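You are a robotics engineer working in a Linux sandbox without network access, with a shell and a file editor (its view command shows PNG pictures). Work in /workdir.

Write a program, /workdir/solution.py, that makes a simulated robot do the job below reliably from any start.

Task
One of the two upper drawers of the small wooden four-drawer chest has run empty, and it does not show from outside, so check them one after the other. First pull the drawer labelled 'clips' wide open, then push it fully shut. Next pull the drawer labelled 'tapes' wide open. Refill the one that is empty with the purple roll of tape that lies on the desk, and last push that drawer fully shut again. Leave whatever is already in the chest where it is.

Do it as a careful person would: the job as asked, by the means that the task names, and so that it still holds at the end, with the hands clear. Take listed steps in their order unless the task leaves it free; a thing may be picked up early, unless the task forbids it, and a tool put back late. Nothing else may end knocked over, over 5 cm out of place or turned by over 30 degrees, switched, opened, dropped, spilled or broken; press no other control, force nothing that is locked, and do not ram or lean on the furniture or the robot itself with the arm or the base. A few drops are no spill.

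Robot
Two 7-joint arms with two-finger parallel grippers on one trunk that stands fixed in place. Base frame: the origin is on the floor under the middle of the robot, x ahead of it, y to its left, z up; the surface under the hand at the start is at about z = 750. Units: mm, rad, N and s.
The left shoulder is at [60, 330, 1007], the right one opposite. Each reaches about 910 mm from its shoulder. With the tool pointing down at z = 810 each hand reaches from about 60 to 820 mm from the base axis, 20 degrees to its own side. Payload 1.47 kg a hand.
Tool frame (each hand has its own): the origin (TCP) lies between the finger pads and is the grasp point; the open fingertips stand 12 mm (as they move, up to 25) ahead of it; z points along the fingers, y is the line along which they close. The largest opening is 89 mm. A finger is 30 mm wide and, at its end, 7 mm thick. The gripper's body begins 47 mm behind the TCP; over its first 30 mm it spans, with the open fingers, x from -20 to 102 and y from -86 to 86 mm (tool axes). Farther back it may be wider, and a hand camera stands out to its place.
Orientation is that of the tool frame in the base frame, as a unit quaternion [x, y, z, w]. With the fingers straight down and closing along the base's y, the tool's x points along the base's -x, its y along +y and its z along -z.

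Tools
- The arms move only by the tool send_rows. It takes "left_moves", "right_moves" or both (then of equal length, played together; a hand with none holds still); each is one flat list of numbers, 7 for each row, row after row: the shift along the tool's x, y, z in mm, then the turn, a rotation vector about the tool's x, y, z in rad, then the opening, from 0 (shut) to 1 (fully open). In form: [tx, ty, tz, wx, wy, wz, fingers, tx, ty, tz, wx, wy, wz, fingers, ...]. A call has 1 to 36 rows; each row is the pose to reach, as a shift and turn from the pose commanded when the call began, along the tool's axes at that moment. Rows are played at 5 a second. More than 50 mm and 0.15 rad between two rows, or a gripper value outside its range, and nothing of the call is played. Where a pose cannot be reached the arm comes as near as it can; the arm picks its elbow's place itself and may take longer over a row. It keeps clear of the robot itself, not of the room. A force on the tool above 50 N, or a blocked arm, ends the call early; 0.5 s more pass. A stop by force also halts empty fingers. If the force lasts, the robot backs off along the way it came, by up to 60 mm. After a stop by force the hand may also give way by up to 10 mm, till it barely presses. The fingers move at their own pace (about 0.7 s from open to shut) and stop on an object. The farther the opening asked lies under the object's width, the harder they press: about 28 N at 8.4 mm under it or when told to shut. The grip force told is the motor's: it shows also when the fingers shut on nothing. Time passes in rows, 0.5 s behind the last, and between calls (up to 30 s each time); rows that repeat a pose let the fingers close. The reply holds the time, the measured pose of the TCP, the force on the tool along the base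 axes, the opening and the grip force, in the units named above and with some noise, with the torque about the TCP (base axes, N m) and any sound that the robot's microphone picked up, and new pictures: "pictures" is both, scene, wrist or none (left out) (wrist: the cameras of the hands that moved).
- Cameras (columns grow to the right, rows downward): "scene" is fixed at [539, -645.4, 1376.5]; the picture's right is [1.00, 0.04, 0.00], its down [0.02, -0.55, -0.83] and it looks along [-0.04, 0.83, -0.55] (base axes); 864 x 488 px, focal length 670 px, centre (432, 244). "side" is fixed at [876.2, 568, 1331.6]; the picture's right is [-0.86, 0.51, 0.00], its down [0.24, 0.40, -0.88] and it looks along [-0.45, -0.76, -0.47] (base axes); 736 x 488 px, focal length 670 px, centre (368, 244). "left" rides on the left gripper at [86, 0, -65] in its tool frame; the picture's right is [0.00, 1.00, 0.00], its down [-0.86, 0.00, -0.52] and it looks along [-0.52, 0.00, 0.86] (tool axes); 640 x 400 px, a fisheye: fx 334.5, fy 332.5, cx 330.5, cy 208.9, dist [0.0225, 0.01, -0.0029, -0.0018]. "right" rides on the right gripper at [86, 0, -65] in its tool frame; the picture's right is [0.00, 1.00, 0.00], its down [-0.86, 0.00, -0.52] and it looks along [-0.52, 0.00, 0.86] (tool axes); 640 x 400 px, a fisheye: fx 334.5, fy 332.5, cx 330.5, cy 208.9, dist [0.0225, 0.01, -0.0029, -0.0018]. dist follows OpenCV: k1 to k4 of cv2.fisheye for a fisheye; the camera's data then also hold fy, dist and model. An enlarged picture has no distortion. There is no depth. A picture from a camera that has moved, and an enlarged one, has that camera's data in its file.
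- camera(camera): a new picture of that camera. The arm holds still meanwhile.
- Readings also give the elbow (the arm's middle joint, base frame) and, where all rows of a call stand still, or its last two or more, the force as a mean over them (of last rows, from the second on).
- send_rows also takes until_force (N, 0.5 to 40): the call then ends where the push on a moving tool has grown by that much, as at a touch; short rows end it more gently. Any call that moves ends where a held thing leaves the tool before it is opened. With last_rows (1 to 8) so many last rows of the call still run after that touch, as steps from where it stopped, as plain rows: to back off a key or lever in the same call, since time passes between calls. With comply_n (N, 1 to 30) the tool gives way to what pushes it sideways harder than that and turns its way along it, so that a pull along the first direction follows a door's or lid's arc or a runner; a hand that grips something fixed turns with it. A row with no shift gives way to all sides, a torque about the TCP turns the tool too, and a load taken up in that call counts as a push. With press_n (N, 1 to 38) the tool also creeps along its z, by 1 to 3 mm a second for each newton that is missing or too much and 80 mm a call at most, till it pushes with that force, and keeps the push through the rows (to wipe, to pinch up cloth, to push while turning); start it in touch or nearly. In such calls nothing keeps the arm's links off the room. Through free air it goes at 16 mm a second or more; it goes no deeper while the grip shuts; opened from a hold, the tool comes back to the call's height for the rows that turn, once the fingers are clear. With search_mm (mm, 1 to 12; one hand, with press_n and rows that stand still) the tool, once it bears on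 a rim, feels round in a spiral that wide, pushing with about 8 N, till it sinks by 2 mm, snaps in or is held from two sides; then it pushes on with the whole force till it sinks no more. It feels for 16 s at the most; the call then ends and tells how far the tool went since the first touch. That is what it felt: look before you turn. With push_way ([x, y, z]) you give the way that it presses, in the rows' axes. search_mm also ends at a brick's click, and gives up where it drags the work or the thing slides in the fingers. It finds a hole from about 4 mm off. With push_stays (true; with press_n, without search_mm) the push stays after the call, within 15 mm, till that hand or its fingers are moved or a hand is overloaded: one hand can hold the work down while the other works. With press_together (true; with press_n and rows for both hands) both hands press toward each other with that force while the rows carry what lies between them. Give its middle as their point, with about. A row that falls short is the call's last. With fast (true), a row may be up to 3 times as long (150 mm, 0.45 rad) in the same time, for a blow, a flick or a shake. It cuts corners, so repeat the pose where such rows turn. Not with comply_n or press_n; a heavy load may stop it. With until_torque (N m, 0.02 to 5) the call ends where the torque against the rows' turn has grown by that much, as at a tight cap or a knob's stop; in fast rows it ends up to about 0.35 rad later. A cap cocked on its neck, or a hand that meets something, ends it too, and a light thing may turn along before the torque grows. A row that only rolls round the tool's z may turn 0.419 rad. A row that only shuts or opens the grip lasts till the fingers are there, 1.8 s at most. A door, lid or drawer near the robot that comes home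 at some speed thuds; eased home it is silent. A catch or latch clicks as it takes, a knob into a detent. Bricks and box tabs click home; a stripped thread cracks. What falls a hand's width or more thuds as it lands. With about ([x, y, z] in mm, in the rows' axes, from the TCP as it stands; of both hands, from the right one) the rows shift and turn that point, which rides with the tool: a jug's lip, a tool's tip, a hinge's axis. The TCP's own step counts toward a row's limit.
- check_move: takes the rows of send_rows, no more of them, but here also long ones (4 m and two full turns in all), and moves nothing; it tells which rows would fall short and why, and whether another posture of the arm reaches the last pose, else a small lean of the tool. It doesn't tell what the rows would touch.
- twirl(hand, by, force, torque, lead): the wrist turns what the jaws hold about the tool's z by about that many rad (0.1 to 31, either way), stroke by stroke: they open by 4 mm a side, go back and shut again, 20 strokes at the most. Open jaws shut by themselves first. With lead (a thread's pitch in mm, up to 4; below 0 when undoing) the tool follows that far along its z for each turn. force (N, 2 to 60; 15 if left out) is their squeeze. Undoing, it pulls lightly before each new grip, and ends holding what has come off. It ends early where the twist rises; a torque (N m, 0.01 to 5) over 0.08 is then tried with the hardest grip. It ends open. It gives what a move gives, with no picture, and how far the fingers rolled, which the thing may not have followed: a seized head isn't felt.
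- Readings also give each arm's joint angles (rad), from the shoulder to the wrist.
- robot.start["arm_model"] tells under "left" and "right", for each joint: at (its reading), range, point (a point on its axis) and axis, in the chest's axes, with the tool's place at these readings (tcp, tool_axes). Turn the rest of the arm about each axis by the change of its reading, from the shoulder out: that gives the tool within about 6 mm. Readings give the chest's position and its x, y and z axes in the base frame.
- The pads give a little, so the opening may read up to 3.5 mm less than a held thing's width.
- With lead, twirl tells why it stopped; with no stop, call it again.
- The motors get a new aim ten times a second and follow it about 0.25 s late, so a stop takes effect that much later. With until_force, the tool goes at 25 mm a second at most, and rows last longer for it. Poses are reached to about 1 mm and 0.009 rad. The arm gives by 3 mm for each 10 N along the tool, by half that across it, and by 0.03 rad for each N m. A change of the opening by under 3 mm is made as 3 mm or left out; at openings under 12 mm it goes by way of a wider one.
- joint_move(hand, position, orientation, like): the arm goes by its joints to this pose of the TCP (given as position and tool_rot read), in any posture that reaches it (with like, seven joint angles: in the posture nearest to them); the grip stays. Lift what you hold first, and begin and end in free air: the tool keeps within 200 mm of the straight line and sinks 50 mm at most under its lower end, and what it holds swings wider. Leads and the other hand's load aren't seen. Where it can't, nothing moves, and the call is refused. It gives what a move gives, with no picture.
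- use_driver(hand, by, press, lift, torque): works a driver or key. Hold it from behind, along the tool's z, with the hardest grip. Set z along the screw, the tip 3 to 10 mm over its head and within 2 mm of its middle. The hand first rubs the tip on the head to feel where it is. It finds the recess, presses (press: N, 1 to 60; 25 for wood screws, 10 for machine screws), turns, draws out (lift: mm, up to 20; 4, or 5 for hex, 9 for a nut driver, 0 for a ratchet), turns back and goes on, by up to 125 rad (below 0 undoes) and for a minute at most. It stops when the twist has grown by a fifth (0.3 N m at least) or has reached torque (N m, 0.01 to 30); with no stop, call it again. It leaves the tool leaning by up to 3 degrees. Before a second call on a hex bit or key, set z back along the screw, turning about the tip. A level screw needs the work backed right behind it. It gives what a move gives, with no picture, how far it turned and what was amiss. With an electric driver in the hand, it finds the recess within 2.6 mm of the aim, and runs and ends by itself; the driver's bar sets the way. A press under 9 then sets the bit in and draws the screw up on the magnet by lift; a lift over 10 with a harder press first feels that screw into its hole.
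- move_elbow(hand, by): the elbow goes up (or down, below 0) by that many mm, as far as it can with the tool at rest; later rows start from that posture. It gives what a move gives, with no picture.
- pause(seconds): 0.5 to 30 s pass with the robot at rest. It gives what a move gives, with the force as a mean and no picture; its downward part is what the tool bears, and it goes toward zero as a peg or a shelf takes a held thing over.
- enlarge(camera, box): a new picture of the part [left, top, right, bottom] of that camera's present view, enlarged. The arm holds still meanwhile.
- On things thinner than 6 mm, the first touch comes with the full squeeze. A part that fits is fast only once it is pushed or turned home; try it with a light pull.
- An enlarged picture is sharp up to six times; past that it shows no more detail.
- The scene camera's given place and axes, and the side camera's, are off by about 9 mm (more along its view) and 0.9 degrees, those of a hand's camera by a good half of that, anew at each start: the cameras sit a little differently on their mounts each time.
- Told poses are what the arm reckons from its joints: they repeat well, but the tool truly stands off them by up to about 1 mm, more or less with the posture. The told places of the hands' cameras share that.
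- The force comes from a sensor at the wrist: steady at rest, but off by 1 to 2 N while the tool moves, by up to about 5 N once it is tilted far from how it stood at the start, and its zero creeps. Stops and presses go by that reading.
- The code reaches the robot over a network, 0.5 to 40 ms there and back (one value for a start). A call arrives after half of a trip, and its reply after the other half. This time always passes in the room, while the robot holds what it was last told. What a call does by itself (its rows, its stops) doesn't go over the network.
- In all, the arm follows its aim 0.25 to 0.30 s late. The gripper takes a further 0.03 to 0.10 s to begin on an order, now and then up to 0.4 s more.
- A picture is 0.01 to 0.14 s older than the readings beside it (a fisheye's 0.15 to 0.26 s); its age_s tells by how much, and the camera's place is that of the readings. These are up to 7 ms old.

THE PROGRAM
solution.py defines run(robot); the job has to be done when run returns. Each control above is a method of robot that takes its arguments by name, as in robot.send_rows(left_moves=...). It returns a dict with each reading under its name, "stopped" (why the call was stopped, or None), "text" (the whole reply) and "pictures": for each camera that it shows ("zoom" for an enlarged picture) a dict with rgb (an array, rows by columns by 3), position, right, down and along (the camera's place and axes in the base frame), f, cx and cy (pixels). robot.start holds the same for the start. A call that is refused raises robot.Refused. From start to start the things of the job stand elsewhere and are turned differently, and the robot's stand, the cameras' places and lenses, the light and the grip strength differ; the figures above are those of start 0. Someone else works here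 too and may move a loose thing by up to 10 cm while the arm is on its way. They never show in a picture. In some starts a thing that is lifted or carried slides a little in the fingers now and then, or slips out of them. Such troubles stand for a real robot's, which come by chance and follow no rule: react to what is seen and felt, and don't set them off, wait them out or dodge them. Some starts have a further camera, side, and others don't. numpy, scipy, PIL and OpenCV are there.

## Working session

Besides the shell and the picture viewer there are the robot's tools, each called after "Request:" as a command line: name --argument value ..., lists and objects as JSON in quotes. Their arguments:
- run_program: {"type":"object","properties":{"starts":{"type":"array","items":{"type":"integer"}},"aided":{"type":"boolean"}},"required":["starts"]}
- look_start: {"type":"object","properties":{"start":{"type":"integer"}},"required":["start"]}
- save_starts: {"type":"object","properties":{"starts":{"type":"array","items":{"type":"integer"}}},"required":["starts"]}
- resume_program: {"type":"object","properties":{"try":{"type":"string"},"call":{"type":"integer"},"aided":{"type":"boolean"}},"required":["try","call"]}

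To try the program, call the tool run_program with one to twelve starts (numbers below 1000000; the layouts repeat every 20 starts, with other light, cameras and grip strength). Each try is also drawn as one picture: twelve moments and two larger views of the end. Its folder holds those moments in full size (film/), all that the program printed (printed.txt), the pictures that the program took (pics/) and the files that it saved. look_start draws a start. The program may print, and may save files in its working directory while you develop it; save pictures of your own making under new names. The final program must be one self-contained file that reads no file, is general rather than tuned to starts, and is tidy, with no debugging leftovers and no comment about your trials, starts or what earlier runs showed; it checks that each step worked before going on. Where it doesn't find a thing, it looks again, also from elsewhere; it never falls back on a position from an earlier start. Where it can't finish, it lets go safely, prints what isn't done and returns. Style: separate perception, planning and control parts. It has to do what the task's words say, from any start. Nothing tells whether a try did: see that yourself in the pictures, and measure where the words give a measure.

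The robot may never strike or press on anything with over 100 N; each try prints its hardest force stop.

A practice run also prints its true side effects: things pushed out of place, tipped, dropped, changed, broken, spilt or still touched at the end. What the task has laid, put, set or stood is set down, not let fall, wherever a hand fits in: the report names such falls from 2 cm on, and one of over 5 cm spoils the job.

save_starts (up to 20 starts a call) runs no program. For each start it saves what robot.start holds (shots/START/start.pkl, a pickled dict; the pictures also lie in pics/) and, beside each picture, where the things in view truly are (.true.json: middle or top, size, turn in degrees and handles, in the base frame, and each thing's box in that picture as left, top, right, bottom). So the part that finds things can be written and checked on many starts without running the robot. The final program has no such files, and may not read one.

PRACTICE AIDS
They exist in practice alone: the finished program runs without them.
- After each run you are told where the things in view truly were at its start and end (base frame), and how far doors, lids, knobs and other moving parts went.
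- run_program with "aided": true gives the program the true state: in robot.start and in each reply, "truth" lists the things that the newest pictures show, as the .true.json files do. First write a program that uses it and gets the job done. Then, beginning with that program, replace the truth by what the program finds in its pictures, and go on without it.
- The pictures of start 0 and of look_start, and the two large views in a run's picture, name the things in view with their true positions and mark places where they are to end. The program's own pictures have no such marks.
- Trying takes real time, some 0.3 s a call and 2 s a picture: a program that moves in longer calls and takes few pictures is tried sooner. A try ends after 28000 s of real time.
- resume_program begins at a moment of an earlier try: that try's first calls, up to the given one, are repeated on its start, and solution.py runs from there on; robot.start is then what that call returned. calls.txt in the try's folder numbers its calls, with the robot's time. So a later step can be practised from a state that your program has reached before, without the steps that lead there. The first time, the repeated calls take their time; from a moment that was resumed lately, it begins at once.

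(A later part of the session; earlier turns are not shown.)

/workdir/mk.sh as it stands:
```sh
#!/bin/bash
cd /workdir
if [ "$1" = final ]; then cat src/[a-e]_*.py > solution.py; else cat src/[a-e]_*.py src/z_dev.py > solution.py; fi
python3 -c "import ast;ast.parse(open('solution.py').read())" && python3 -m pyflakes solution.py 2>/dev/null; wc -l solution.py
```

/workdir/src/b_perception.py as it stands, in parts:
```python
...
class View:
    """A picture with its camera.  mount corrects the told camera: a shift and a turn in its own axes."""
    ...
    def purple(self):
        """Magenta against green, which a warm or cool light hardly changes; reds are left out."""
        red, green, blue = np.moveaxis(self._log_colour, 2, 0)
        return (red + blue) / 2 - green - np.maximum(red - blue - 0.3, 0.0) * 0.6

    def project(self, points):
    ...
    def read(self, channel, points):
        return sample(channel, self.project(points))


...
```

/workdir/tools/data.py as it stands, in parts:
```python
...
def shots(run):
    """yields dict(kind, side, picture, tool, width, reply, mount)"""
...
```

```bash
cd /workdir && cat src/e_job.py src/z_dev.py src/y_drop.py; cat tools/data.py tools/ev.py
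```

```text
# ----------------------------------------------------------------------------------------------
# The job
# ----------------------------------------------------------------------------------------------

LABELS = ("clips", "tapes")
ATTEMPTS = 3
ROLL_ATTEMPTS = 8


class Job:
    """The steps of the job.  The worker is the arm nearest to the chest."""

    def __init__(self, robot):
        self.robot = robot
        self.arms = [Arm(robot, side) for side in ("left", "right")]
        self.worker = self.chest = None
        self.roll = None  # where it was last seen
        self.columns = {}  # by label
        self.empty = {}  # by label, for the drawers looked into
        self.target = None  # the column to refill
        self.first_views = []

    @property
    def level(self):
        return (DESK_HEIGHT if self.chest is None else self.chest.desk) + CLEAR_HEIGHT

    def nearest_arm(self, point):
        return min(self.arms, key=lambda arm: np.linalg.norm(point - arm.shoulder))

    def go(self, arm, goal, opening):
        """Take one hand to the goal, with the other out of its way."""
        for other in self.arms:
            if other is not arm:
                other.rest()
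        return arm.travel(goal, self.level, opening)

    # Looking

    def overviews(self):
        """New views of the desk: from the fixed cameras, then from several places of each hand."""
        for arm in self.arms:
            arm.rest()
        for name in ("scene", "side"):
            if name in self.robot.start["pictures"]:
                yield View(self.robot.camera(camera=name)["pictures"][name])
        for arm in self.arms[::-1]:
            for pose in survey_poses(arm.shoulder):
                if self.go(arm, pose, FULL_OPENING):
                    yield arm.look()

    def inspect_chest(self, column=None):
        """Measure the chest anew: from the front, or from over the open drawer of this column."""
        columns = (0, 1) if column is None else (column,)
        misses = 0
        for _ in range(ATTEMPTS + 2):
            pose = front_viewpoint(self.chest) if column is None else inside_viewpoint(self.chest, column)
            self.go(self.worker, pose.shifted(misses * self.chest.frame.rotation.apply([-30, 0, 25])), FULL_OPENING)
            view = self.worker.look()
            chest, support = refine_chest(view, self.chest, columns)
            if support < 0.7:
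                found, score = search_chest(view, self.chest.desk)
                if score > 0.5:
                    chest, support = refine_chest(view, found, (0, 1))
            if support < 0.7:
                misses += 1
                continue
            shift, self.chest = np.linalg.norm(chest.origin - self.chest.origin), chest
            if shift < 12.0:
                return view
            misses = 0
        raise Trouble("the chest can't be made out")

    def find_chest(self):
        pictures = self.robot.start["pictures"]
        for arm in self.arms:
            arm.calibrate(pictures[arm.side])
        mounts = {arm.side: arm.mount for arm in self.arms}
        self.first_views = [View(picture, mounts.get(name, np.zeros(6))) for name, picture in pictures.items()]
        first = sorted((search_chest(view, DESK_HEIGHT) for view in self.first_views if view.fisheye is not None),
                       key=lambda found: -found[1])
        for chest, score in itertools.chain(first, (search_chest(view, DESK_HEIGHT) for view in self.overviews())):
            if score < 0.6:
                continue
            self.chest, self.worker = chest, self.nearest_arm(chest.origin)
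            try:
                return self.read_labels(self.inspect_chest())
            except Trouble:
                continue
        raise Trouble("no chest with these labels was found")

    def read_labels(self, view):
        for _ in range(ATTEMPTS):
            fronts = self.chest.frame.to_base(grid([0], [-80, 80], [-10, CHEST_SIZE[2] + 10]))
            zoom = self.worker.look_closer(view, fronts)
            self.columns = read_labels(zoom, self.chest, LABELS)
            if self.columns:
                return
            self.go(self.worker, self.worker.pose.shifted(self.chest.frame.rotation.apply([-25, 10, 0])), FULL_OPENING)
            view = self.worker.look()
        raise Trouble("the labels can't be read")

    def roll_guesses(self):
        if self.roll is not None:
            yield self.roll
        for view in self.overviews():
            roll, score = search_roll(view, self.chest.desk)
            if score > 0.22:
                yield roll

    def locate_roll(self):
        """Look at the roll from close by; returns the arm that did so and a map of the desk round the roll."""
        for guess in self.roll_guesses():
            for _ in range(ATTEMPTS):
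                reached = within_reach(self.worker.shoulder, guess.centre)
                arm = self.worker if reached else self.nearest_arm(guess.centre)
                if not any(self.go(arm, pose, FULL_OPENING) for pose in roll_viewpoints(guess.centre, arm.shoulder)):
                    break
                view = arm.look()
                found, score = search_roll(view, self.chest.desk)
                if score < 0.22:
                    break
                roll, support = refine_roll(view, found)
                if support > 0.6 and np.linalg.norm(roll.centre - guess.centre) < 45.0:
                    self.roll = Roll(np.r_[roll.centre[:2], found.centre[2]], UP)
                    return arm, DeskMap(view, self.roll)
                guess = found
        raise Trouble("the purple roll was not found")

    def see_held(self, arm, held):
        """How the roll sits in the fingers now, in tool axes; returns it and the view."""
        view = arm.look()
        tool = arm.measured_pose
        seen, support = see_roll_by_fingers(view, held.moved_by(tool), tool, arm.width, (6.0, 6.0, 6.0, 0.3, 0.3))
        return (seen.seen_from(tool) if support > 0.5 else held), view

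    def roll_lies_in(self, column):
        view = self.inspect_chest(column)
        found, score = search_roll(view, self.chest.desk + DRAWER_FLOOR)
        if score < 0.15:
            return False
        roll, support = refine_roll(view, found)
        x, y, _ = self.chest.frame.to_local(roll.centre)
        inside = x > -self.chest.pulled[column] and abs(y - COLUMNS[column]) < DRAWER_INNER_HALF_WIDTH
        return support > 0.4 and inside and abs(roll.lowest - self.chest.desk - DRAWER_FLOOR) < 10.0 \
            and roll.highest < self.chest.desk + UPPER_ROW[1] - 3.0

    # Drawers

    def leave_knob(self):
        arm = self.worker
        arm.move([arm.pose.shifted(self.chest.frame.rotation.apply([-18, 0, 6]))], speed=80.0)

    def pull_open(self, column):
        """Pull an upper drawer out to its stop; returns the view into it."""
        arm = self.worker
        for _ in range(ATTEMPTS):
            if not self.go(arm, knob_pose(self.chest, column, KNOB_GRIP_BACK + 25.0), KNOB_OPENING):
                raise Trouble("the knob is out of reach")
            if arm.move([knob_pose(self.chest, column, KNOB_GRIP_BACK)], until_force=5.0):
                arm.grip(0.0)
                if abs(arm.width - KNOB_DIAMETER) < 3.0:
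                    opened = self.chest.with_pulled(column, DRAWER_TRAVEL)
                    arm.move(glide(arm.pose, knob_pose(opened, column, KNOB_GRIP_BACK + 1.0)))
                arm.grip(KNOB_OPENING)
            self.leave_knob()
            view = self.inspect_chest(column)
            if self.chest.pulled[column] > DRAWER_TRAVEL - 4.0:
                return view
        raise Trouble("the drawer doesn't come wide open")

    def push_shut(self, column):
        """Push an upper drawer home by its knob, with the fingers shut."""
        arm = self.worker
        for attempt in range(ATTEMPTS):
            if not self.go(arm, knob_pose(self.chest, column, KNOB_TOUCH_BACK + 12.0), 0.0):
                raise Trouble("the knob is out of reach")
            shut = self.chest.with_pulled(column, 0.0)
            if arm.move(glide(arm.pose, knob_pose(shut, column, KNOB_TOUCH_BACK + 4.0))):
                arm.move([knob_pose(shut, column, KNOB_TOUCH_BACK - 2.5 - 2.0 * attempt)], speed=4.0)
            self.leave_knob()
            self.inspect_chest()
            if self.chest.pulled[column] < 1.0:
                return
        raise Trouble("the drawer doesn't shut")

    def check_drawer(self, label):
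        column = self.columns[label]
        view = self.pull_open(column)
        self.empty[label] = filled_share(view, self.chest, column) < 0.06

    # The roll

    def pick_roll(self, arm, grasp):
        """Take the roll and lift it a little; returns how it sits in the fingers, or None."""
        above = backed_off(grasp, CLEAR_HEIGHT - 25.0)
        if not (self.go(arm, above, ROLL_OPENING) and arm.move([backed_off(grasp, 30.0)])):
            return None
        seen, support = see_roll_by_fingers(arm.look(), self.roll, arm.measured_pose, arm.width)
        shift = (seen.centre - self.roll.centre) * [1, 1, 0]
        if support > 0.5 and np.linalg.norm(shift) < 5.0:
            self.roll, grasp = Roll(self.roll.centre + shift, UP), grasp.shifted(shift)
            if arm.move([grasp], until_force=5.0):
                arm.grip(0.0)
                if arm.holds_roll and arm.move([grasp.shifted(CARRY_LIFT * UP)], speed=80.0) and arm.holds_roll:
                    return self.roll.seen_from(grasp)
        arm.grip(ROLL_OPENING)
        arm.move([above])
        return None

    def let_go(self, arm):
        arm.grip(RELEASE_OPENING)
        arm.move([arm.pose.at_height(max(self.level, arm.pose.position[2]))], speed=80.0)

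    def set_on_desk(self, arm, held, rotation, spot):
        foot = np.r_[spot[:2], self.chest.desk + 1.0]
        if arm.move(carry_route(arm.pose, setting_pose(rotation, held, foot), self.chest), speed=120.0):
            held, _ = self.see_held(arm, held)
            if arm.holds_roll:
                arm.move([setting_pose(rotation, held, foot)], until_force=3.0)
        self.roll = Roll(np.r_[held.moved_by(arm.pose).centre[:2], self.roll.centre[2]], UP)
        self.let_go(arm)

    def move_roll_aside(self, arm, desk_map):
        """Lay the roll where the worker can take it with a drawer open; returns whether a way was found."""
        spots = plan_parking(self.roll, self.chest, desk_map, arm.shoulder, self.worker.shoulder)
        for spot, lean in itertools.product(itertools.islice(spots, 2), (0.0, 0.35)):
            for grasp in plan_grasps(self.roll.centre, self.chest, arm.shoulder, desk_map, lean):
                parked = grasp.shifted(spot - self.roll.centre)
                if grasp_fits(parked, self.chest) and arm.reaches([*route(arm.pose, grasp, self.level), parked]):
                    held = self.pick_roll(arm, grasp)
                    if held:
                        self.set_on_desk(arm, held, grasp.rotation, spot)
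                    return True
        return False

    def clear_the_way(self):
        """Move the roll aside where an open drawer would keep the hand from it."""
        roll, score = max((search_roll(view, self.chest.desk) for view in self.first_views), key=lambda f: f[1])
        if score < 0.22:
            return
        self.roll = roll
        if is_handy(roll.centre, self.chest, self.worker.shoulder, 10.0):
            return
        for _ in range(ATTEMPTS):
            arm, desk_map = self.locate_roll()
            if is_handy(self.roll.centre, self.chest, self.worker.shoulder, 10.0):
                break
            if not self.move_roll_aside(arm, desk_map) or is_handy(self.roll.centre, self.chest, self.worker.shoulder, 10.0):
                break
        self.inspect_chest()

    def plan_delivery(self, desk_map):
        """A grasp from which the worker gets the roll into the open drawer, and the lean it needs there."""
        arm = self.worker
        for grasp in plan_grasps(self.roll.centre, self.chest, arm.shoulder, desk_map):
            fetching = route(arm.pose, grasp, self.level)
            for lean in (0.0, 0.08, 0.16) if arm.reaches(fetching) else ():
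                goal = drawer_pose(self.chest, self.target, self.roll.seen_from(grasp), arm.sign, lean)
                if arm.reaches(fetching + route(grasp, goal, self.level)):
                    return grasp, lean
        return None

    def deliver(self, grasp, lean):
        """Take the roll, lower it to the open drawer's floor and let it go; returns whether it lies there."""
        arm = self.worker
        held = self.pick_roll(arm, grasp)
        if held is None:
            return False
        goal = drawer_pose(self.chest, self.target, held, arm.sign, lean)
        arm.move(carry_route(arm.pose, goal, self.chest), speed=120.0)
        for _ in range(ATTEMPTS):
            if not arm.holds_roll:
                break
            held, view = self.see_held(arm, held)
            refine_chest(view, self.chest)
            goal = drawer_pose(self.chest, self.target, held, arm.sign, lean)
            arm.move([goal.at_height(self.level), goal], until_force=3.0)
            if arm.pose.position[2] < goal.position[2] + 6.0:
                break
            arm.move([arm.pose.at_height(self.level)], speed=60.0)
        else:
            self.set_on_desk(arm, held, grasp.rotation, self.roll.centre)
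        self.let_go(arm)
        return self.roll_lies_in(self.target)

    def refill(self):
        first, second = LABELS
        if not any(self.empty.values()):
            raise Trouble("neither drawer looks empty")
        self.target = self.columns[second if self.empty[second] else first]
        if not self.empty[second]:
            self.push_shut(self.columns[second])
            self.pull_open(self.target)
        for _ in range(ROLL_ATTEMPTS):
            arm, desk_map = self.locate_roll()
            plan = self.plan_delivery(desk_map) if arm is self.worker else None
            if plan:
                if self.deliver(*plan):
                    return
            elif not self.move_roll_aside(arm, desk_map):
                self.push_shut(self.target)
                self.move_roll_aside(*self.locate_roll())
                self.inspect_chest()
                self.pull_open(self.target)
        raise Trouble("the roll doesn't get into the drawer")

    def withdraw(self):
        for arm in self.arms:
            arm.rest()


def run(robot):
    job = Job(robot)
    steps = [
        ("find the chest", job.find_chest),
        ("clear the way of the drawers", job.clear_the_way),
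        ("pull 'clips' open", lambda: job.check_drawer("clips")),
        ("push 'clips' shut", lambda: job.push_shut(job.columns["clips"])),
        ("pull 'tapes' open", lambda: job.check_drawer("tapes")),
        ("put the roll into the empty drawer", job.refill),
        ("push that drawer shut", lambda: job.push_shut(job.target)),
    ]
    for number, (_, step) in enumerate(steps):
        try:
            step()
        except (Trouble, robot.Refused) as trouble:
            print(f"Stopped: {trouble}. Not done: {'; '.join(name for name, _ in steps[number:])}.")
            break
    else:
        print("Done.")
    job.withdraw()


# ---- development wrapper ----
import pickle as _pickle, traceback as _tb, sys as _sys
np.set_printoptions(suppress=True, precision=1, linewidth=200)
_LOG, _LINES = [], []
_real_run = run
def _say(*a): _LINES.append(" ".join(str(x) for x in a))
def _fmt(x):
    if isinstance(x, Chest): return f"Chest{x.origin} yaw{np.degrees(x.yaw):.1f} {np.array(x.pulled)}"
    if isinstance(x, Roll): return f"Roll{x.centre} tilt{np.degrees(x.tilt):.0f}"
    if isinstance(x, tuple): return " ".join(map(_fmt, x))
    if isinstance(x, float): return f"{x:.2f}"
    if isinstance(x, (View, DeskMap, Arm, Pose)): return type(x).__name__
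    return str(x)
def _wrap(owner, name):
    f = owner[name] if isinstance(owner, dict) else getattr(owner, name)
    def g(*a, **k):
        if not isinstance(owner, dict): _say(">", name)
        out = f(*a, **k)
        if out is not None: _say("  =", name, _fmt(out))
        _LOG.append(("fn", name, [x for x in a if isinstance(x, (int, float))], _fmt(out)))
        return out
    if isinstance(owner, dict): owner[name] = g
    else: setattr(owner, name, g)
for _n in "calibrate_mount search_chest refine_chest read_labels filled_share search_roll refine_roll".split(): _wrap(globals(), _n)
for _n in [n for n, v in vars(Job).items() if callable(v) and n not in ("__init__", "go", "nearest_arm", "overviews", "roll_guesses", "leave_knob")]: _wrap(Job, _n)
class _Proxy:
    def __init__(s, robot): s._r = robot; s.start = robot.start; s.Refused = robot.Refused; s.n = 0; _LOG.append(("start", {}, dict(robot.start)))
    def __getattr__(s, name):
        def f(**k):
            s.n += 1
            r = getattr(s._r, name)(**k)
            _LOG.append((name, k, dict(r)))
            if name in ("send_rows", "joint_move"):
                h = k.get("hand") or ("left" if "left_moves" in k else "right")
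                _say(f"    #{s.n} t{r['time']:.1f} {name[:4]} {h[0]}", np.array(r[h + "_position"]), "w", r[h + "_gripper_width"], "F", np.array(r[h + "_ft_force"]),
                     np.array(r[h + "_joint angles"]), r["stopped"] or "", *[l for l in r["text"].split("\n") if "hear" in l])
            elif name == "check_move" and "every row is" not in r["text"]: _say(f"    #{s.n} check", r["text"][:200].replace("\n", " "))
            elif name in ("camera", "enlarge"):
                _say(f"    #{s.n} {name}", k.get("camera"), [(t["name"][:6], t.get("now", t.get("tilt")), t["centre"]) for t in r.get("truth", []) if t["name"][:6] in ("'tapes", "'clips", "small ", "plum w") and "centre" in t])
            return r
        return f
def run(robot):
    try: _real_run(_Proxy(robot))
    except Exception: _say(_tb.format_exc()); print(_tb.format_exc()[-900:])
    finally:
        open("trace.txt", "w").write("\n".join(_LINES))
        _pickle.dump(_LOG, open("log.pkl", "wb"))


def run(robot):
    job = Job(robot)
    rng = np.random.default_rng(int(abs(sum(robot.start["right_joint angles"])) * 1000 + robot.start["pictures"]["right"]["f"] * 100))
    job.find_chest(); job.clear_the_way(); job.check_drawer("tapes"); job.target = 1
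    dy = float(rng.uniform(12, 50))
    for _ in range(4):
        arm, desk_map = job.locate_roll()
        plan = job.plan_delivery(desk_map) if arm is job.worker else None
        if not plan:
            job.move_roll_aside(arm, desk_map); continue
        held = job.pick_roll(arm, plan[0])
        if held is None: continue
        goal = drawer_pose(job.chest, 1, held, arm.sign, 0.0).at_height(job.level)
        far = goal.shifted(np.array([-25, 75.0, 0]))
        arm.move([arm.pose.at_height(job.level), far], speed=200)
        if not arm.holds_roll: job.let_go(arm); continue
        arm.move([goal.shifted(np.array([-dy / 3, dy, 0]))])
        arm.grip(55.0); r = robot.pause(seconds=4)
        job.inspect_chest(1)
        r = robot.camera(camera="scene")
        print("DROP dy", round(dy), [(t["centre"], t["tilt"]) for t in r["truth"] if t["name"].startswith("plum")], job.chest.frame.to_base([-45, 34.3, 0]))
        return
import sys,pickle,glob,json,time
exec(open('src/a_head.py').read()+open('src/b_perception.py').read()+open('src/c_planning.py').read())
np.set_printoptions(suppress=True,linewidth=200,precision=2)
def tool(r,h): return Pose(np.array(r[h+'_position']),Rotation.from_quat(r[h+'_tool_rot']))
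def tr(r,name,key='centre'):
    for t in r.get('truth',[]):
        if t['name']==name and key in t: return t
def true_chest(r):
    a,b=tr(r,"'clips' drawer"),tr(r,"'tapes' drawer")
    if a is None or b is None: return None
    ha=np.array(a['handles'][0])+[a['now'],0,0]; hb=np.array(b['handles'][0])+[b['now'],0,0]
    ca=np.array(a['centre'])+[a['now'],0,0]; cb=np.array(b['centre'])+[b['now'],0,0]
    o=((ha+hb)/2+[13,0,0]+(ca+cb)/2+[-50,0,0])/2; o[2]=750
    return Chest(o,0.0,(max(a['now'],0),max(b['now'],0)))
def shots(run):
    """yields dict(kind, side, picture, tool, width, reply, mount)"""
    L=pickle.load(open(f'{run}/log.pkl','rb')); last=L[0][2]; out=[]
    for h in ('left','right'): out.append(dict(kind='start',side=h,picture=last['pictures'][h],tool=tool(last,h),width=last[h+'_gripper_width'],reply=last,run=run))
    cur=None
    for e in L[1:]:
        if e[0]=='fn':
            if cur is not None: cur['fns'].append(e[1:])
            continue
        if e[0] in('camera','enlarge'):
            h=e[1]['camera']
            if h in('left','right'):
                cur=dict(kind=e[0],side=h,picture=list(e[2]['pictures'].values())[0],tool=tool(last,h),width=last[h+'_gripper_width'],reply=e[2],fns=[],run=run); out.append(cur)
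        elif 'time' in e[2] and 'left_position' in e[2]: last=e[2]; cur=None
    return out
import sys,re
for run in sys.argv[1:]:
    out=[]
    for l in open(run+'/trace.txt').read().split('\n'):
        if l.startswith('> '):
            n=l[2:]
            if n not in('check_drawer','read_labels','let_go','see_held','find_chest','plan_delivery','roll_lies_in'): out.append({'inspect_chest':'i','pull_open':'PULL','push_shut':'PUSH','locate_roll':'loc','pick_roll':'pick','move_roll_aside':'aside','clear_the_way':'clr','set_on_desk':'desk'}.get(n,n))
        elif l.startswith('  = refine'):
            s=float(l.split()[-1])
            if s<0.75: out.append(f'[{l.split()[1][7:]} {s}]')
        elif 'stopped' in l: out.append('{'+l.split()[0]+' '+l[l.index('stopped')+8:].split('): ')[-1][:38]+'}')
        if 'heard' in l: out.append('<'+l.split()[0]+' '+l[l.index('heard')+7:][:20]+'>')
        if ' check ' in l: out.append('x')
        if 'Traceback' in l: out.append('CRASH')
    print(run[5:],' '.join(out))
```

```bash
cd /workdir && ./mk.sh final && cp solution.py fallback_v1.py
```

```text
1182 solution.py
```

Request:
run_program --starts '[110,111,113,115,116,117,119]'

```text
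start 110: the program ran to its end; ended at 114 s after 90 calls; force stops 0; side effects: none; picture: runs/012_start110/film.png
truly, at the start (base frame, mm): 'clips' drawer middle [701.0, -90.0, 817.0], slid to 0.0 (shut 0.0, open 90.0); 'tapes' drawer middle [701.0, -21.0, 817.0], slid to 0.0 (shut 0.0, open 90.0); plum washi tape middle [419.0, -19.0, 758.0], turned 143.0 degrees; 'tapes' drawer top [709.0, -21.0, 805.0], turned -90.0 degrees; eraser middle [500.0, -200.0, 756.0], turned -90.0 degrees
truly, at the end (base frame, mm): 'clips' drawer middle [705.0, -90.0, 817.0], slid to 0.0 (shut 0.0, open 90.0); 'tapes' drawer middle [704.0, -21.0, 817.0], slid to -0.0 (shut 0.0, open 90.0); plum washi tape middle [700.0, -23.0, 813.0], turned 123.0 degrees; 'tapes' drawer top [712.0, -21.0, 805.0], turned -90.0 degrees; rose pen cap middle [302.0, 790.0, 756.0], turned -90.0 degrees; rose brush pen middle [378.0, 790.0, 755.0], turned -90.0 degrees
truly, parts that move: 'clips' drawer slides from 0 (shut) to 90 (open) mm: 0 at the start, 0 to 90 on the way, 0 at the end; 'tapes' drawer slides from 0 (shut) to 90 (open) mm: 0 at the start, 0 to 90 on the way, -0 at the end; 'spare' drawer slides from 0 (shut) to 90 (open) mm: 0 at the start, 0 to 0 on the way, 0 at the end; label printer's power key slides from 0 (shut) to 2 (open) mm: -0 at the start, -0 to -0 on the way, -0 at the end; 'erasers' drawer slides from 0 (shut) to 90 (open) mm: 0 at the start, 0 to 0.1 on the way, 0 at the end; print key slides from 0 (shut) to 2 (open) mm: -0 at the start, -0 to -0 on the way, -0 at the end; cassette flap turns from 0 (shut) to 110 (open) degrees: -0 at the start, -0 to -0 on the way, -0 at the end; binder clip lever turns from 0 (shut) to 67 (open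) degrees: -0 at the start, -0 to -0 on the way, -0 at the end
Done.

start 111: the program ran to its end; ended at 139 s after 102 calls; force stops 0; side effects: none; picture: runs/012_start111/film.png
truly, at the start (base frame, mm): 'clips' drawer middle [751.0, -140.0, 817.0], slid to 0.0 (shut 0.0, open 90.0); 'tapes' drawer middle [751.0, -71.0, 817.0], slid to 0.0 (shut 0.0, open 90.0); plum washi tape middle [524.0, 292.0, 758.0], turned -157.0 degrees; 'tapes' drawer top [759.0, -71.0, 805.0], turned -90.0 degrees
truly, at the end (base frame, mm): 'clips' drawer middle [755.0, -140.0, 817.0], slid to 0.1 (shut 0.0, open 90.0); 'tapes' drawer middle [755.0, -71.0, 817.0], slid to 0.0 (shut 0.0, open 90.0); plum washi tape middle [749.0, -71.0, 813.0], turned 169.0 degrees; 'tapes' drawer top [762.0, -71.0, 805.0], turned -90.0 degrees; rose brush pen middle [428.0, 740.0, 755.0], turned -90.0 degrees
truly, parts that move: 'clips' drawer slides from 0 (shut) to 90 (open) mm: 0 at the start, 0 to 90 on the way, 0.1 at the end; 'tapes' drawer slides from 0 (shut) to 90 (open) mm: 0 at the start, 0 to 90 on the way, 0 at the end; 'spare' drawer slides from 0 (shut) to 90 (open) mm: 0 at the start, 0 to 0 on the way, 0 at the end; label printer's power key slides from 0 (shut) to 2 (open) mm: -0 at the start, -0 to -0 on the way, -0 at the end; 'erasers' drawer slides from 0 (shut) to 90 (open) mm: 0 at the start, 0 to 0 on the way, 0 at the end; print key slides from 0 (shut) to 2 (open) mm: -0 at the start, -0 to -0 on the way, -0 at the end; cassette flap turns from 0 (shut) to 110 (open) degrees: -0 at the start, -0 to -0 on the way, -0 at the end; planner cover turns from 0 (shut) to 180 (open) degrees: 177.9 at the start, 177.9 to 177.9 on the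 way, 177.9 at the end
Done.

start 113: the program ran to its end; ended at 97 s after 73 calls; force stops 0; side effects: none; picture: runs/012_start113/film.png
truly, at the start (base frame, mm): 'clips' drawer middle [751.0, -190.0, 817.0], slid to 0.0 (shut 0.0, open 90.0); 'tapes' drawer middle [751.0, -121.0, 817.0], slid to 0.0 (shut 0.0, open 90.0); plum washi tape middle [464.0, 15.0, 758.0], turned -8.0 degrees; 'tapes' drawer top [759.0, -121.0, 805.0], turned -90.0 degrees; eraser middle [550.0, -300.0, 756.0], turned -90.0 degrees
truly, at the end (base frame, mm): 'clips' drawer middle [758.0, -190.0, 817.0], slid to 0.0 (shut 0.0, open 90.0); 'tapes' drawer middle [758.0, -121.0, 817.0], slid to 0.0 (shut 0.0, open 90.0); plum washi tape middle [755.0, -121.0, 813.0], turned -33.0 degrees; 'tapes' drawer top [766.0, -121.0, 805.0], turned -90.0 degrees; rose pen cap middle [352.0, 690.0, 756.0], turned -90.0 degrees; rose brush pen middle [428.0, 690.0, 755.0], turned -90.0 degrees
truly, parts that move: 'clips' drawer slides from 0 (shut) to 90 (open) mm: 0 at the start, 0 to 90 on the way, 0 at the end; 'tapes' drawer slides from 0 (shut) to 90 (open) mm: 0 at the start, 0 to 90 on the way, 0 at the end; 'spare' drawer slides from 0 (shut) to 90 (open) mm: 0 at the start, 0 to 0 on the way, 0 at the end; 'erasers' drawer slides from 0 (shut) to 90 (open) mm: 0 at the start, 0 to 0 on the way, 0 at the end; label printer's power key slides from 0 (shut) to 2 (open) mm: -0 at the start, -0 to -0 on the way, -0 at the end; print key slides from 0 (shut) to 2 (open) mm: -0 at the start, -0 to -0 on the way, -0 at the end; cassette flap turns from 0 (shut) to 110 (open) degrees: -0 at the start, -0 to -0 on the way, -0 at the end; binder clip lever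 turns from 0 (shut) to 67 (open) degrees: -0 at the start, -0 to -0 on the way, -0 at the end
Done.

start 115: the program ran to its end; ended at 98 s after 73 calls; force stops 0; side effects: none; picture: runs/012_start115/film.png
truly, at the start (base frame, mm): 'clips' drawer middle [751.0, -140.0, 817.0], slid to 0.0 (shut 0.0, open 90.0); 'tapes' drawer middle [751.0, -71.0, 817.0], slid to 0.0 (shut 0.0, open 90.0); plum washi tape middle [524.0, -94.0, 758.0], turned -29.0 degrees; 'tapes' drawer top [759.0, -71.0, 805.0], turned -90.0 degrees; eraser middle [550.0, -250.0, 756.0], turned -90.0 degrees; misspelt label middle [695.0, -290.0, 750.0], turned -66.0 degrees
truly, at the end (base frame, mm): 'clips' drawer middle [752.0, -140.0, 817.0], slid to 0.0 (shut 0.0, open 90.0); 'tapes' drawer middle [752.0, -71.0, 817.0], slid to -0.0 (shut 0.0, open 90.0); plum washi tape middle [745.0, -70.0, 813.0], turned -72.0 degrees; 'tapes' drawer top [760.0, -71.0, 805.0], turned -90.0 degrees; rose pen cap middle [352.0, 740.0, 756.0], turned -90.0 degrees; rose brush pen middle [428.0, 740.0, 755.0], turned -90.0 degrees
truly, parts that move: 'clips' drawer slides from 0 (shut) to 90 (open) mm: 0 at the start, 0 to 90 on the way, 0 at the end; 'tapes' drawer slides from 0 (shut) to 90 (open) mm: 0 at the start, 0 to 90 on the way, -0 at the end; 'spare' drawer slides from 0 (shut) to 90 (open) mm: 0 at the start, 0 to 0 on the way, 0 at the end; label printer's power key slides from 0 (shut) to 2 (open) mm: -0 at the start, -0 to -0 on the way, -0 at the end; 'erasers' drawer slides from 0 (shut) to 90 (open) mm: 0 at the start, 0 to 0 on the way, 0 at the end; print key slides from 0 (shut) to 2 (open) mm: -0 at the start, -0 to -0 on the way, -0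 at the end; cassette flap turns from 0 (shut) to 110 (open) degrees: -0 at the start, -0 to -0 on the way, -0 at the end; binder clip lever turns from 0 (shut) to 67 (open) degrees: -0 at the start, -0 to -0 on the way, -0 at the end
Done.

start 116: the program ran to its end; ended at 128 s after 96 calls; force stops 0; side effects: none; picture: runs/012_start116/film.png
truly, at the start (base frame, mm): 'clips' drawer middle [801.0, -190.0, 817.0], slid to 0.0 (shut 0.0, open 90.0); 'tapes' drawer middle [801.0, -121.0, 817.0], slid to 0.0 (shut 0.0, open 90.0); plum washi tape middle [667.0, 20.0, 758.0], turned -127.0 degrees; 'tapes' drawer top [809.0, -121.0, 805.0], turned -90.0 degrees; eraser middle [600.0, -300.0, 756.0], turned -90.0 degrees; misspelt label middle [745.0, -340.0, 750.0], turned -66.0 degrees
truly, at the end (base frame, mm): 'clips' drawer middle [806.0, -190.0, 817.0], slid to 0.0 (shut 0.0, open 90.0); 'tapes' drawer middle [807.0, -121.0, 817.0], slid to -0.0 (shut 0.0, open 90.0); plum washi tape middle [800.0, -120.0, 813.0], turned -158.0 degrees; 'tapes' drawer top [814.0, -121.0, 805.0], turned -90.0 degrees; rose pen cap middle [402.0, 690.0, 756.0], turned -90.0 degrees; rose brush pen middle [478.0, 690.0, 755.0], turned -90.0 degrees
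truly, parts that move: 'clips' drawer slides from 0 (shut) to 90 (open) mm: 0 at the start, 0 to 90 on the way, 0 at the end; 'tapes' drawer slides from 0 (shut) to 90 (open) mm: 0 at the start, 0 to 90 on the way, -0 at the end; 'spare' drawer slides from 0 (shut) to 90 (open) mm: 0 at the start, 0 to 0 on the way, 0 at the end; 'erasers' drawer slides from 0 (shut) to 90 (open) mm: 0 at the start, 0 to 0 on the way, 0 at the end; label printer's power key slides from 0 (shut) to 2 (open) mm: -0 at the start, -0 to -0 on the way, -0 at the end; print key slides from 0 (shut) to 2 (open) mm: -0 at the start, -0 to -0 on the way, -0 at the end; cassette flap turns from 0 (shut) to 110 (open) degrees: -0 at the start, -0 to -0 on the way, -0 at the end; binder clip lever turns from 0 (shut) to 68 (open) degrees: 31.4 at the start, 31.4 to 31.4 on the way, 31.4 at the end
Done.

start 117: the program ran to its end; ended at 105 s after 81 calls; force stops 0; side effects: none; picture: runs/012_start117/film.png
truly, at the start (base frame, mm): 'clips' drawer middle [751.0, -140.0, 817.0], slid to 0.0 (shut 0.0, open 90.0); 'tapes' drawer middle [751.0, -71.0, 817.0], slid to 0.0 (shut 0.0, open 90.0); plum washi tape middle [560.0, -16.0, 758.0], turned 170.0 degrees; eraser middle [550.0, -250.0, 756.0], turned -90.0 degrees; misspelt label middle [695.0, -290.0, 750.0], turned -66.0 degrees; small drawer chest middle [761.0, -105.0, 799.0], turned -90.0 degrees; 'spare' drawer middle [751.0, -140.0, 770.0], slid to 0.0 (shut 0.0, open 90.0); label printer's power key middle [766.0, -284.0, 788.0], slid to -0.0 (shut 0.0, open 2.0)
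truly, at the end (base frame, mm): 'clips' drawer middle [751.0, -140.0, 817.0], slid to 0.0 (shut 0.0, open 90.0); 'tapes' drawer middle [750.0, -71.0, 817.0], slid to -0.0 (shut 0.0, open 90.0); plum washi tape middle [744.0, -71.0, 813.0], turned 138.0 degrees; 'tapes' drawer top [758.0, -70.0, 805.0], turned -89.0 degrees; rose pen cap middle [352.0, 740.0, 756.0], turned -90.0 degrees; rose brush pen middle [428.0, 740.0, 755.0], turned -90.0 degrees
truly, parts that move: 'clips' drawer slides from 0 (shut) to 90 (open) mm: 0 at the start, 0 to 90 on the way, 0 at the end; 'tapes' drawer slides from 0 (shut) to 90 (open) mm: 0 at the start, 0 to 90 on the way, -0 at the end; 'spare' drawer slides from 0 (shut) to 90 (open) mm: 0 at the start, 0 to 0 on the way, 0 at the end; label printer's power key slides from 0 (shut) to 2 (open) mm: -0 at the start, -0 to -0 on the way, -0 at the end; 'erasers' drawer slides from 0 (shut) to 90 (open) mm: 0 at the start, 0 to 0.1 on the way, 0.1 at the end; print key slides from 0 (shut) to 2 (open) mm: -0 at the start, -0 to -0 on the way, -0 at the end; cassette flap turns from 0 (shut) to 110 (open) degrees: -0 at the start, -0 to -0 on the way, -0 at the end; binder clip lever turns from 0 (shut) to 67 (open) degrees: -0 at the start, -0 to -0 on the way, -0 at the end
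Done.

start 119: the program ran to its end; ended at 98 s after 73 calls; force stops 0; side effects: none; picture: runs/012_start119/film.png
truly, at the start (base frame, mm): 'clips' drawer middle [751.0, -140.0, 817.0], slid to 0.0 (shut 0.0, open 90.0); 'tapes' drawer middle [751.0, -71.0, 817.0], slid to 0.0 (shut 0.0, open 90.0); plum washi tape middle [429.0, 20.0, 758.0], turned 20.0 degrees; eraser middle [550.0, -250.0, 756.0], turned -90.0 degrees; misspelt label middle [695.0, -290.0, 750.0], turned -66.0 degrees
truly, at the end (base frame, mm): 'clips' drawer middle [757.0, -140.0, 817.0], slid to 0.0 (shut 0.0, open 90.0); 'tapes' drawer middle [757.0, -71.0, 817.0], slid to -0.0 (shut 0.0, open 90.0); plum washi tape middle [753.0, -70.0, 813.0], turned -10.0 degrees; rose pen cap middle [352.0, 740.0, 756.0], turned -90.0 degrees; rose brush pen middle [428.0, 740.0, 755.0], turned -90.0 degrees
truly, parts that move: 'clips' drawer slides from 0 (shut) to 90 (open) mm: 0 at the start, 0 to 90 on the way, 0 at the end; 'tapes' drawer slides from 0 (shut) to 90 (open) mm: 0 at the start, 0 to 90 on the way, -0 at the end; 'spare' drawer slides from 0 (shut) to 90 (open) mm: 0 at the start, 0 to 0 on the way, 0 at the end; label printer's power key slides from 0 (shut) to 2 (open) mm: -0 at the start, -0 to -0 on the way, -0 at the end; 'erasers' drawer slides from 0 (shut) to 90 (open) mm: 0 at the start, 0 to 0 on the way, 0 at the end; print key slides from 0 (shut) to 2 (open) mm: -0 at the start, -0 to -0 on the way, -0 at the end; cassette flap turns from 0 (shut) to 110 (open) degrees: -0 at the start, -0 to -0 on the way, -0 at the end; binder clip lever turns from 0 (shut) to 67 (open) degrees: -0 at the start, -0 to -0 on the way, -0 at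 the end
Done.
```

```bash
cd /workdir && cat > tools/awk.py <<'E'
exec(open('tools/data.py').read())
ims=[]
for s in (21,40,81,82,42,22,62,41):
    sh=shots(f'runs/011_start{s}')[-1]
    v=View(sh['picture']); t=[t for t in sh['reply'].get('truth',[]) if t['name'].startswith('plum')]
    print(s,[(x['centre'],x.get('tilt')) for x in t])
    c=v.project(np.array(t[0]['centre'])) if t else np.array([320,200])
    x,y=np.clip(c.astype(int),80,[560,320])
    a=cv2.resize(v.rgb[y-80:y+80,x-80:x+80],None,fx=2,fy=2,interpolation=cv2.INTER_CUBIC)
    b=cv2.resize(np.clip(v.purple[y-80:y+80,x-80:x+80]*600+100,0,255).astype(np.uint8),None,fx=2,fy=2)
    ims.append(np.hstack([a,np.dstack([b]*3)]))
cv2.imwrite('m.png',np.vstack([np.hstack(ims[i:i+2]) for i in range(0,8,2)])[...,::-1])
E
python3 tools/awk.py
```

```text
21 [([652.0, -62.0, 827.0], 51)]
40 [([652.0, -84.0, 828.0], 116)]
81 [([651.0, -81.0, 827.0], 125)]
82 [([597.0, -55.0, 827.0], 90)]
42 [([596.0, -42.0, 850.0], 0)]
22 [([593.0, -17.0, 758.0], 180)]
62 [([595.0, -16.0, 758.0], 180)]
41 [([650.0, -77.0, 813.0], 180)]
```

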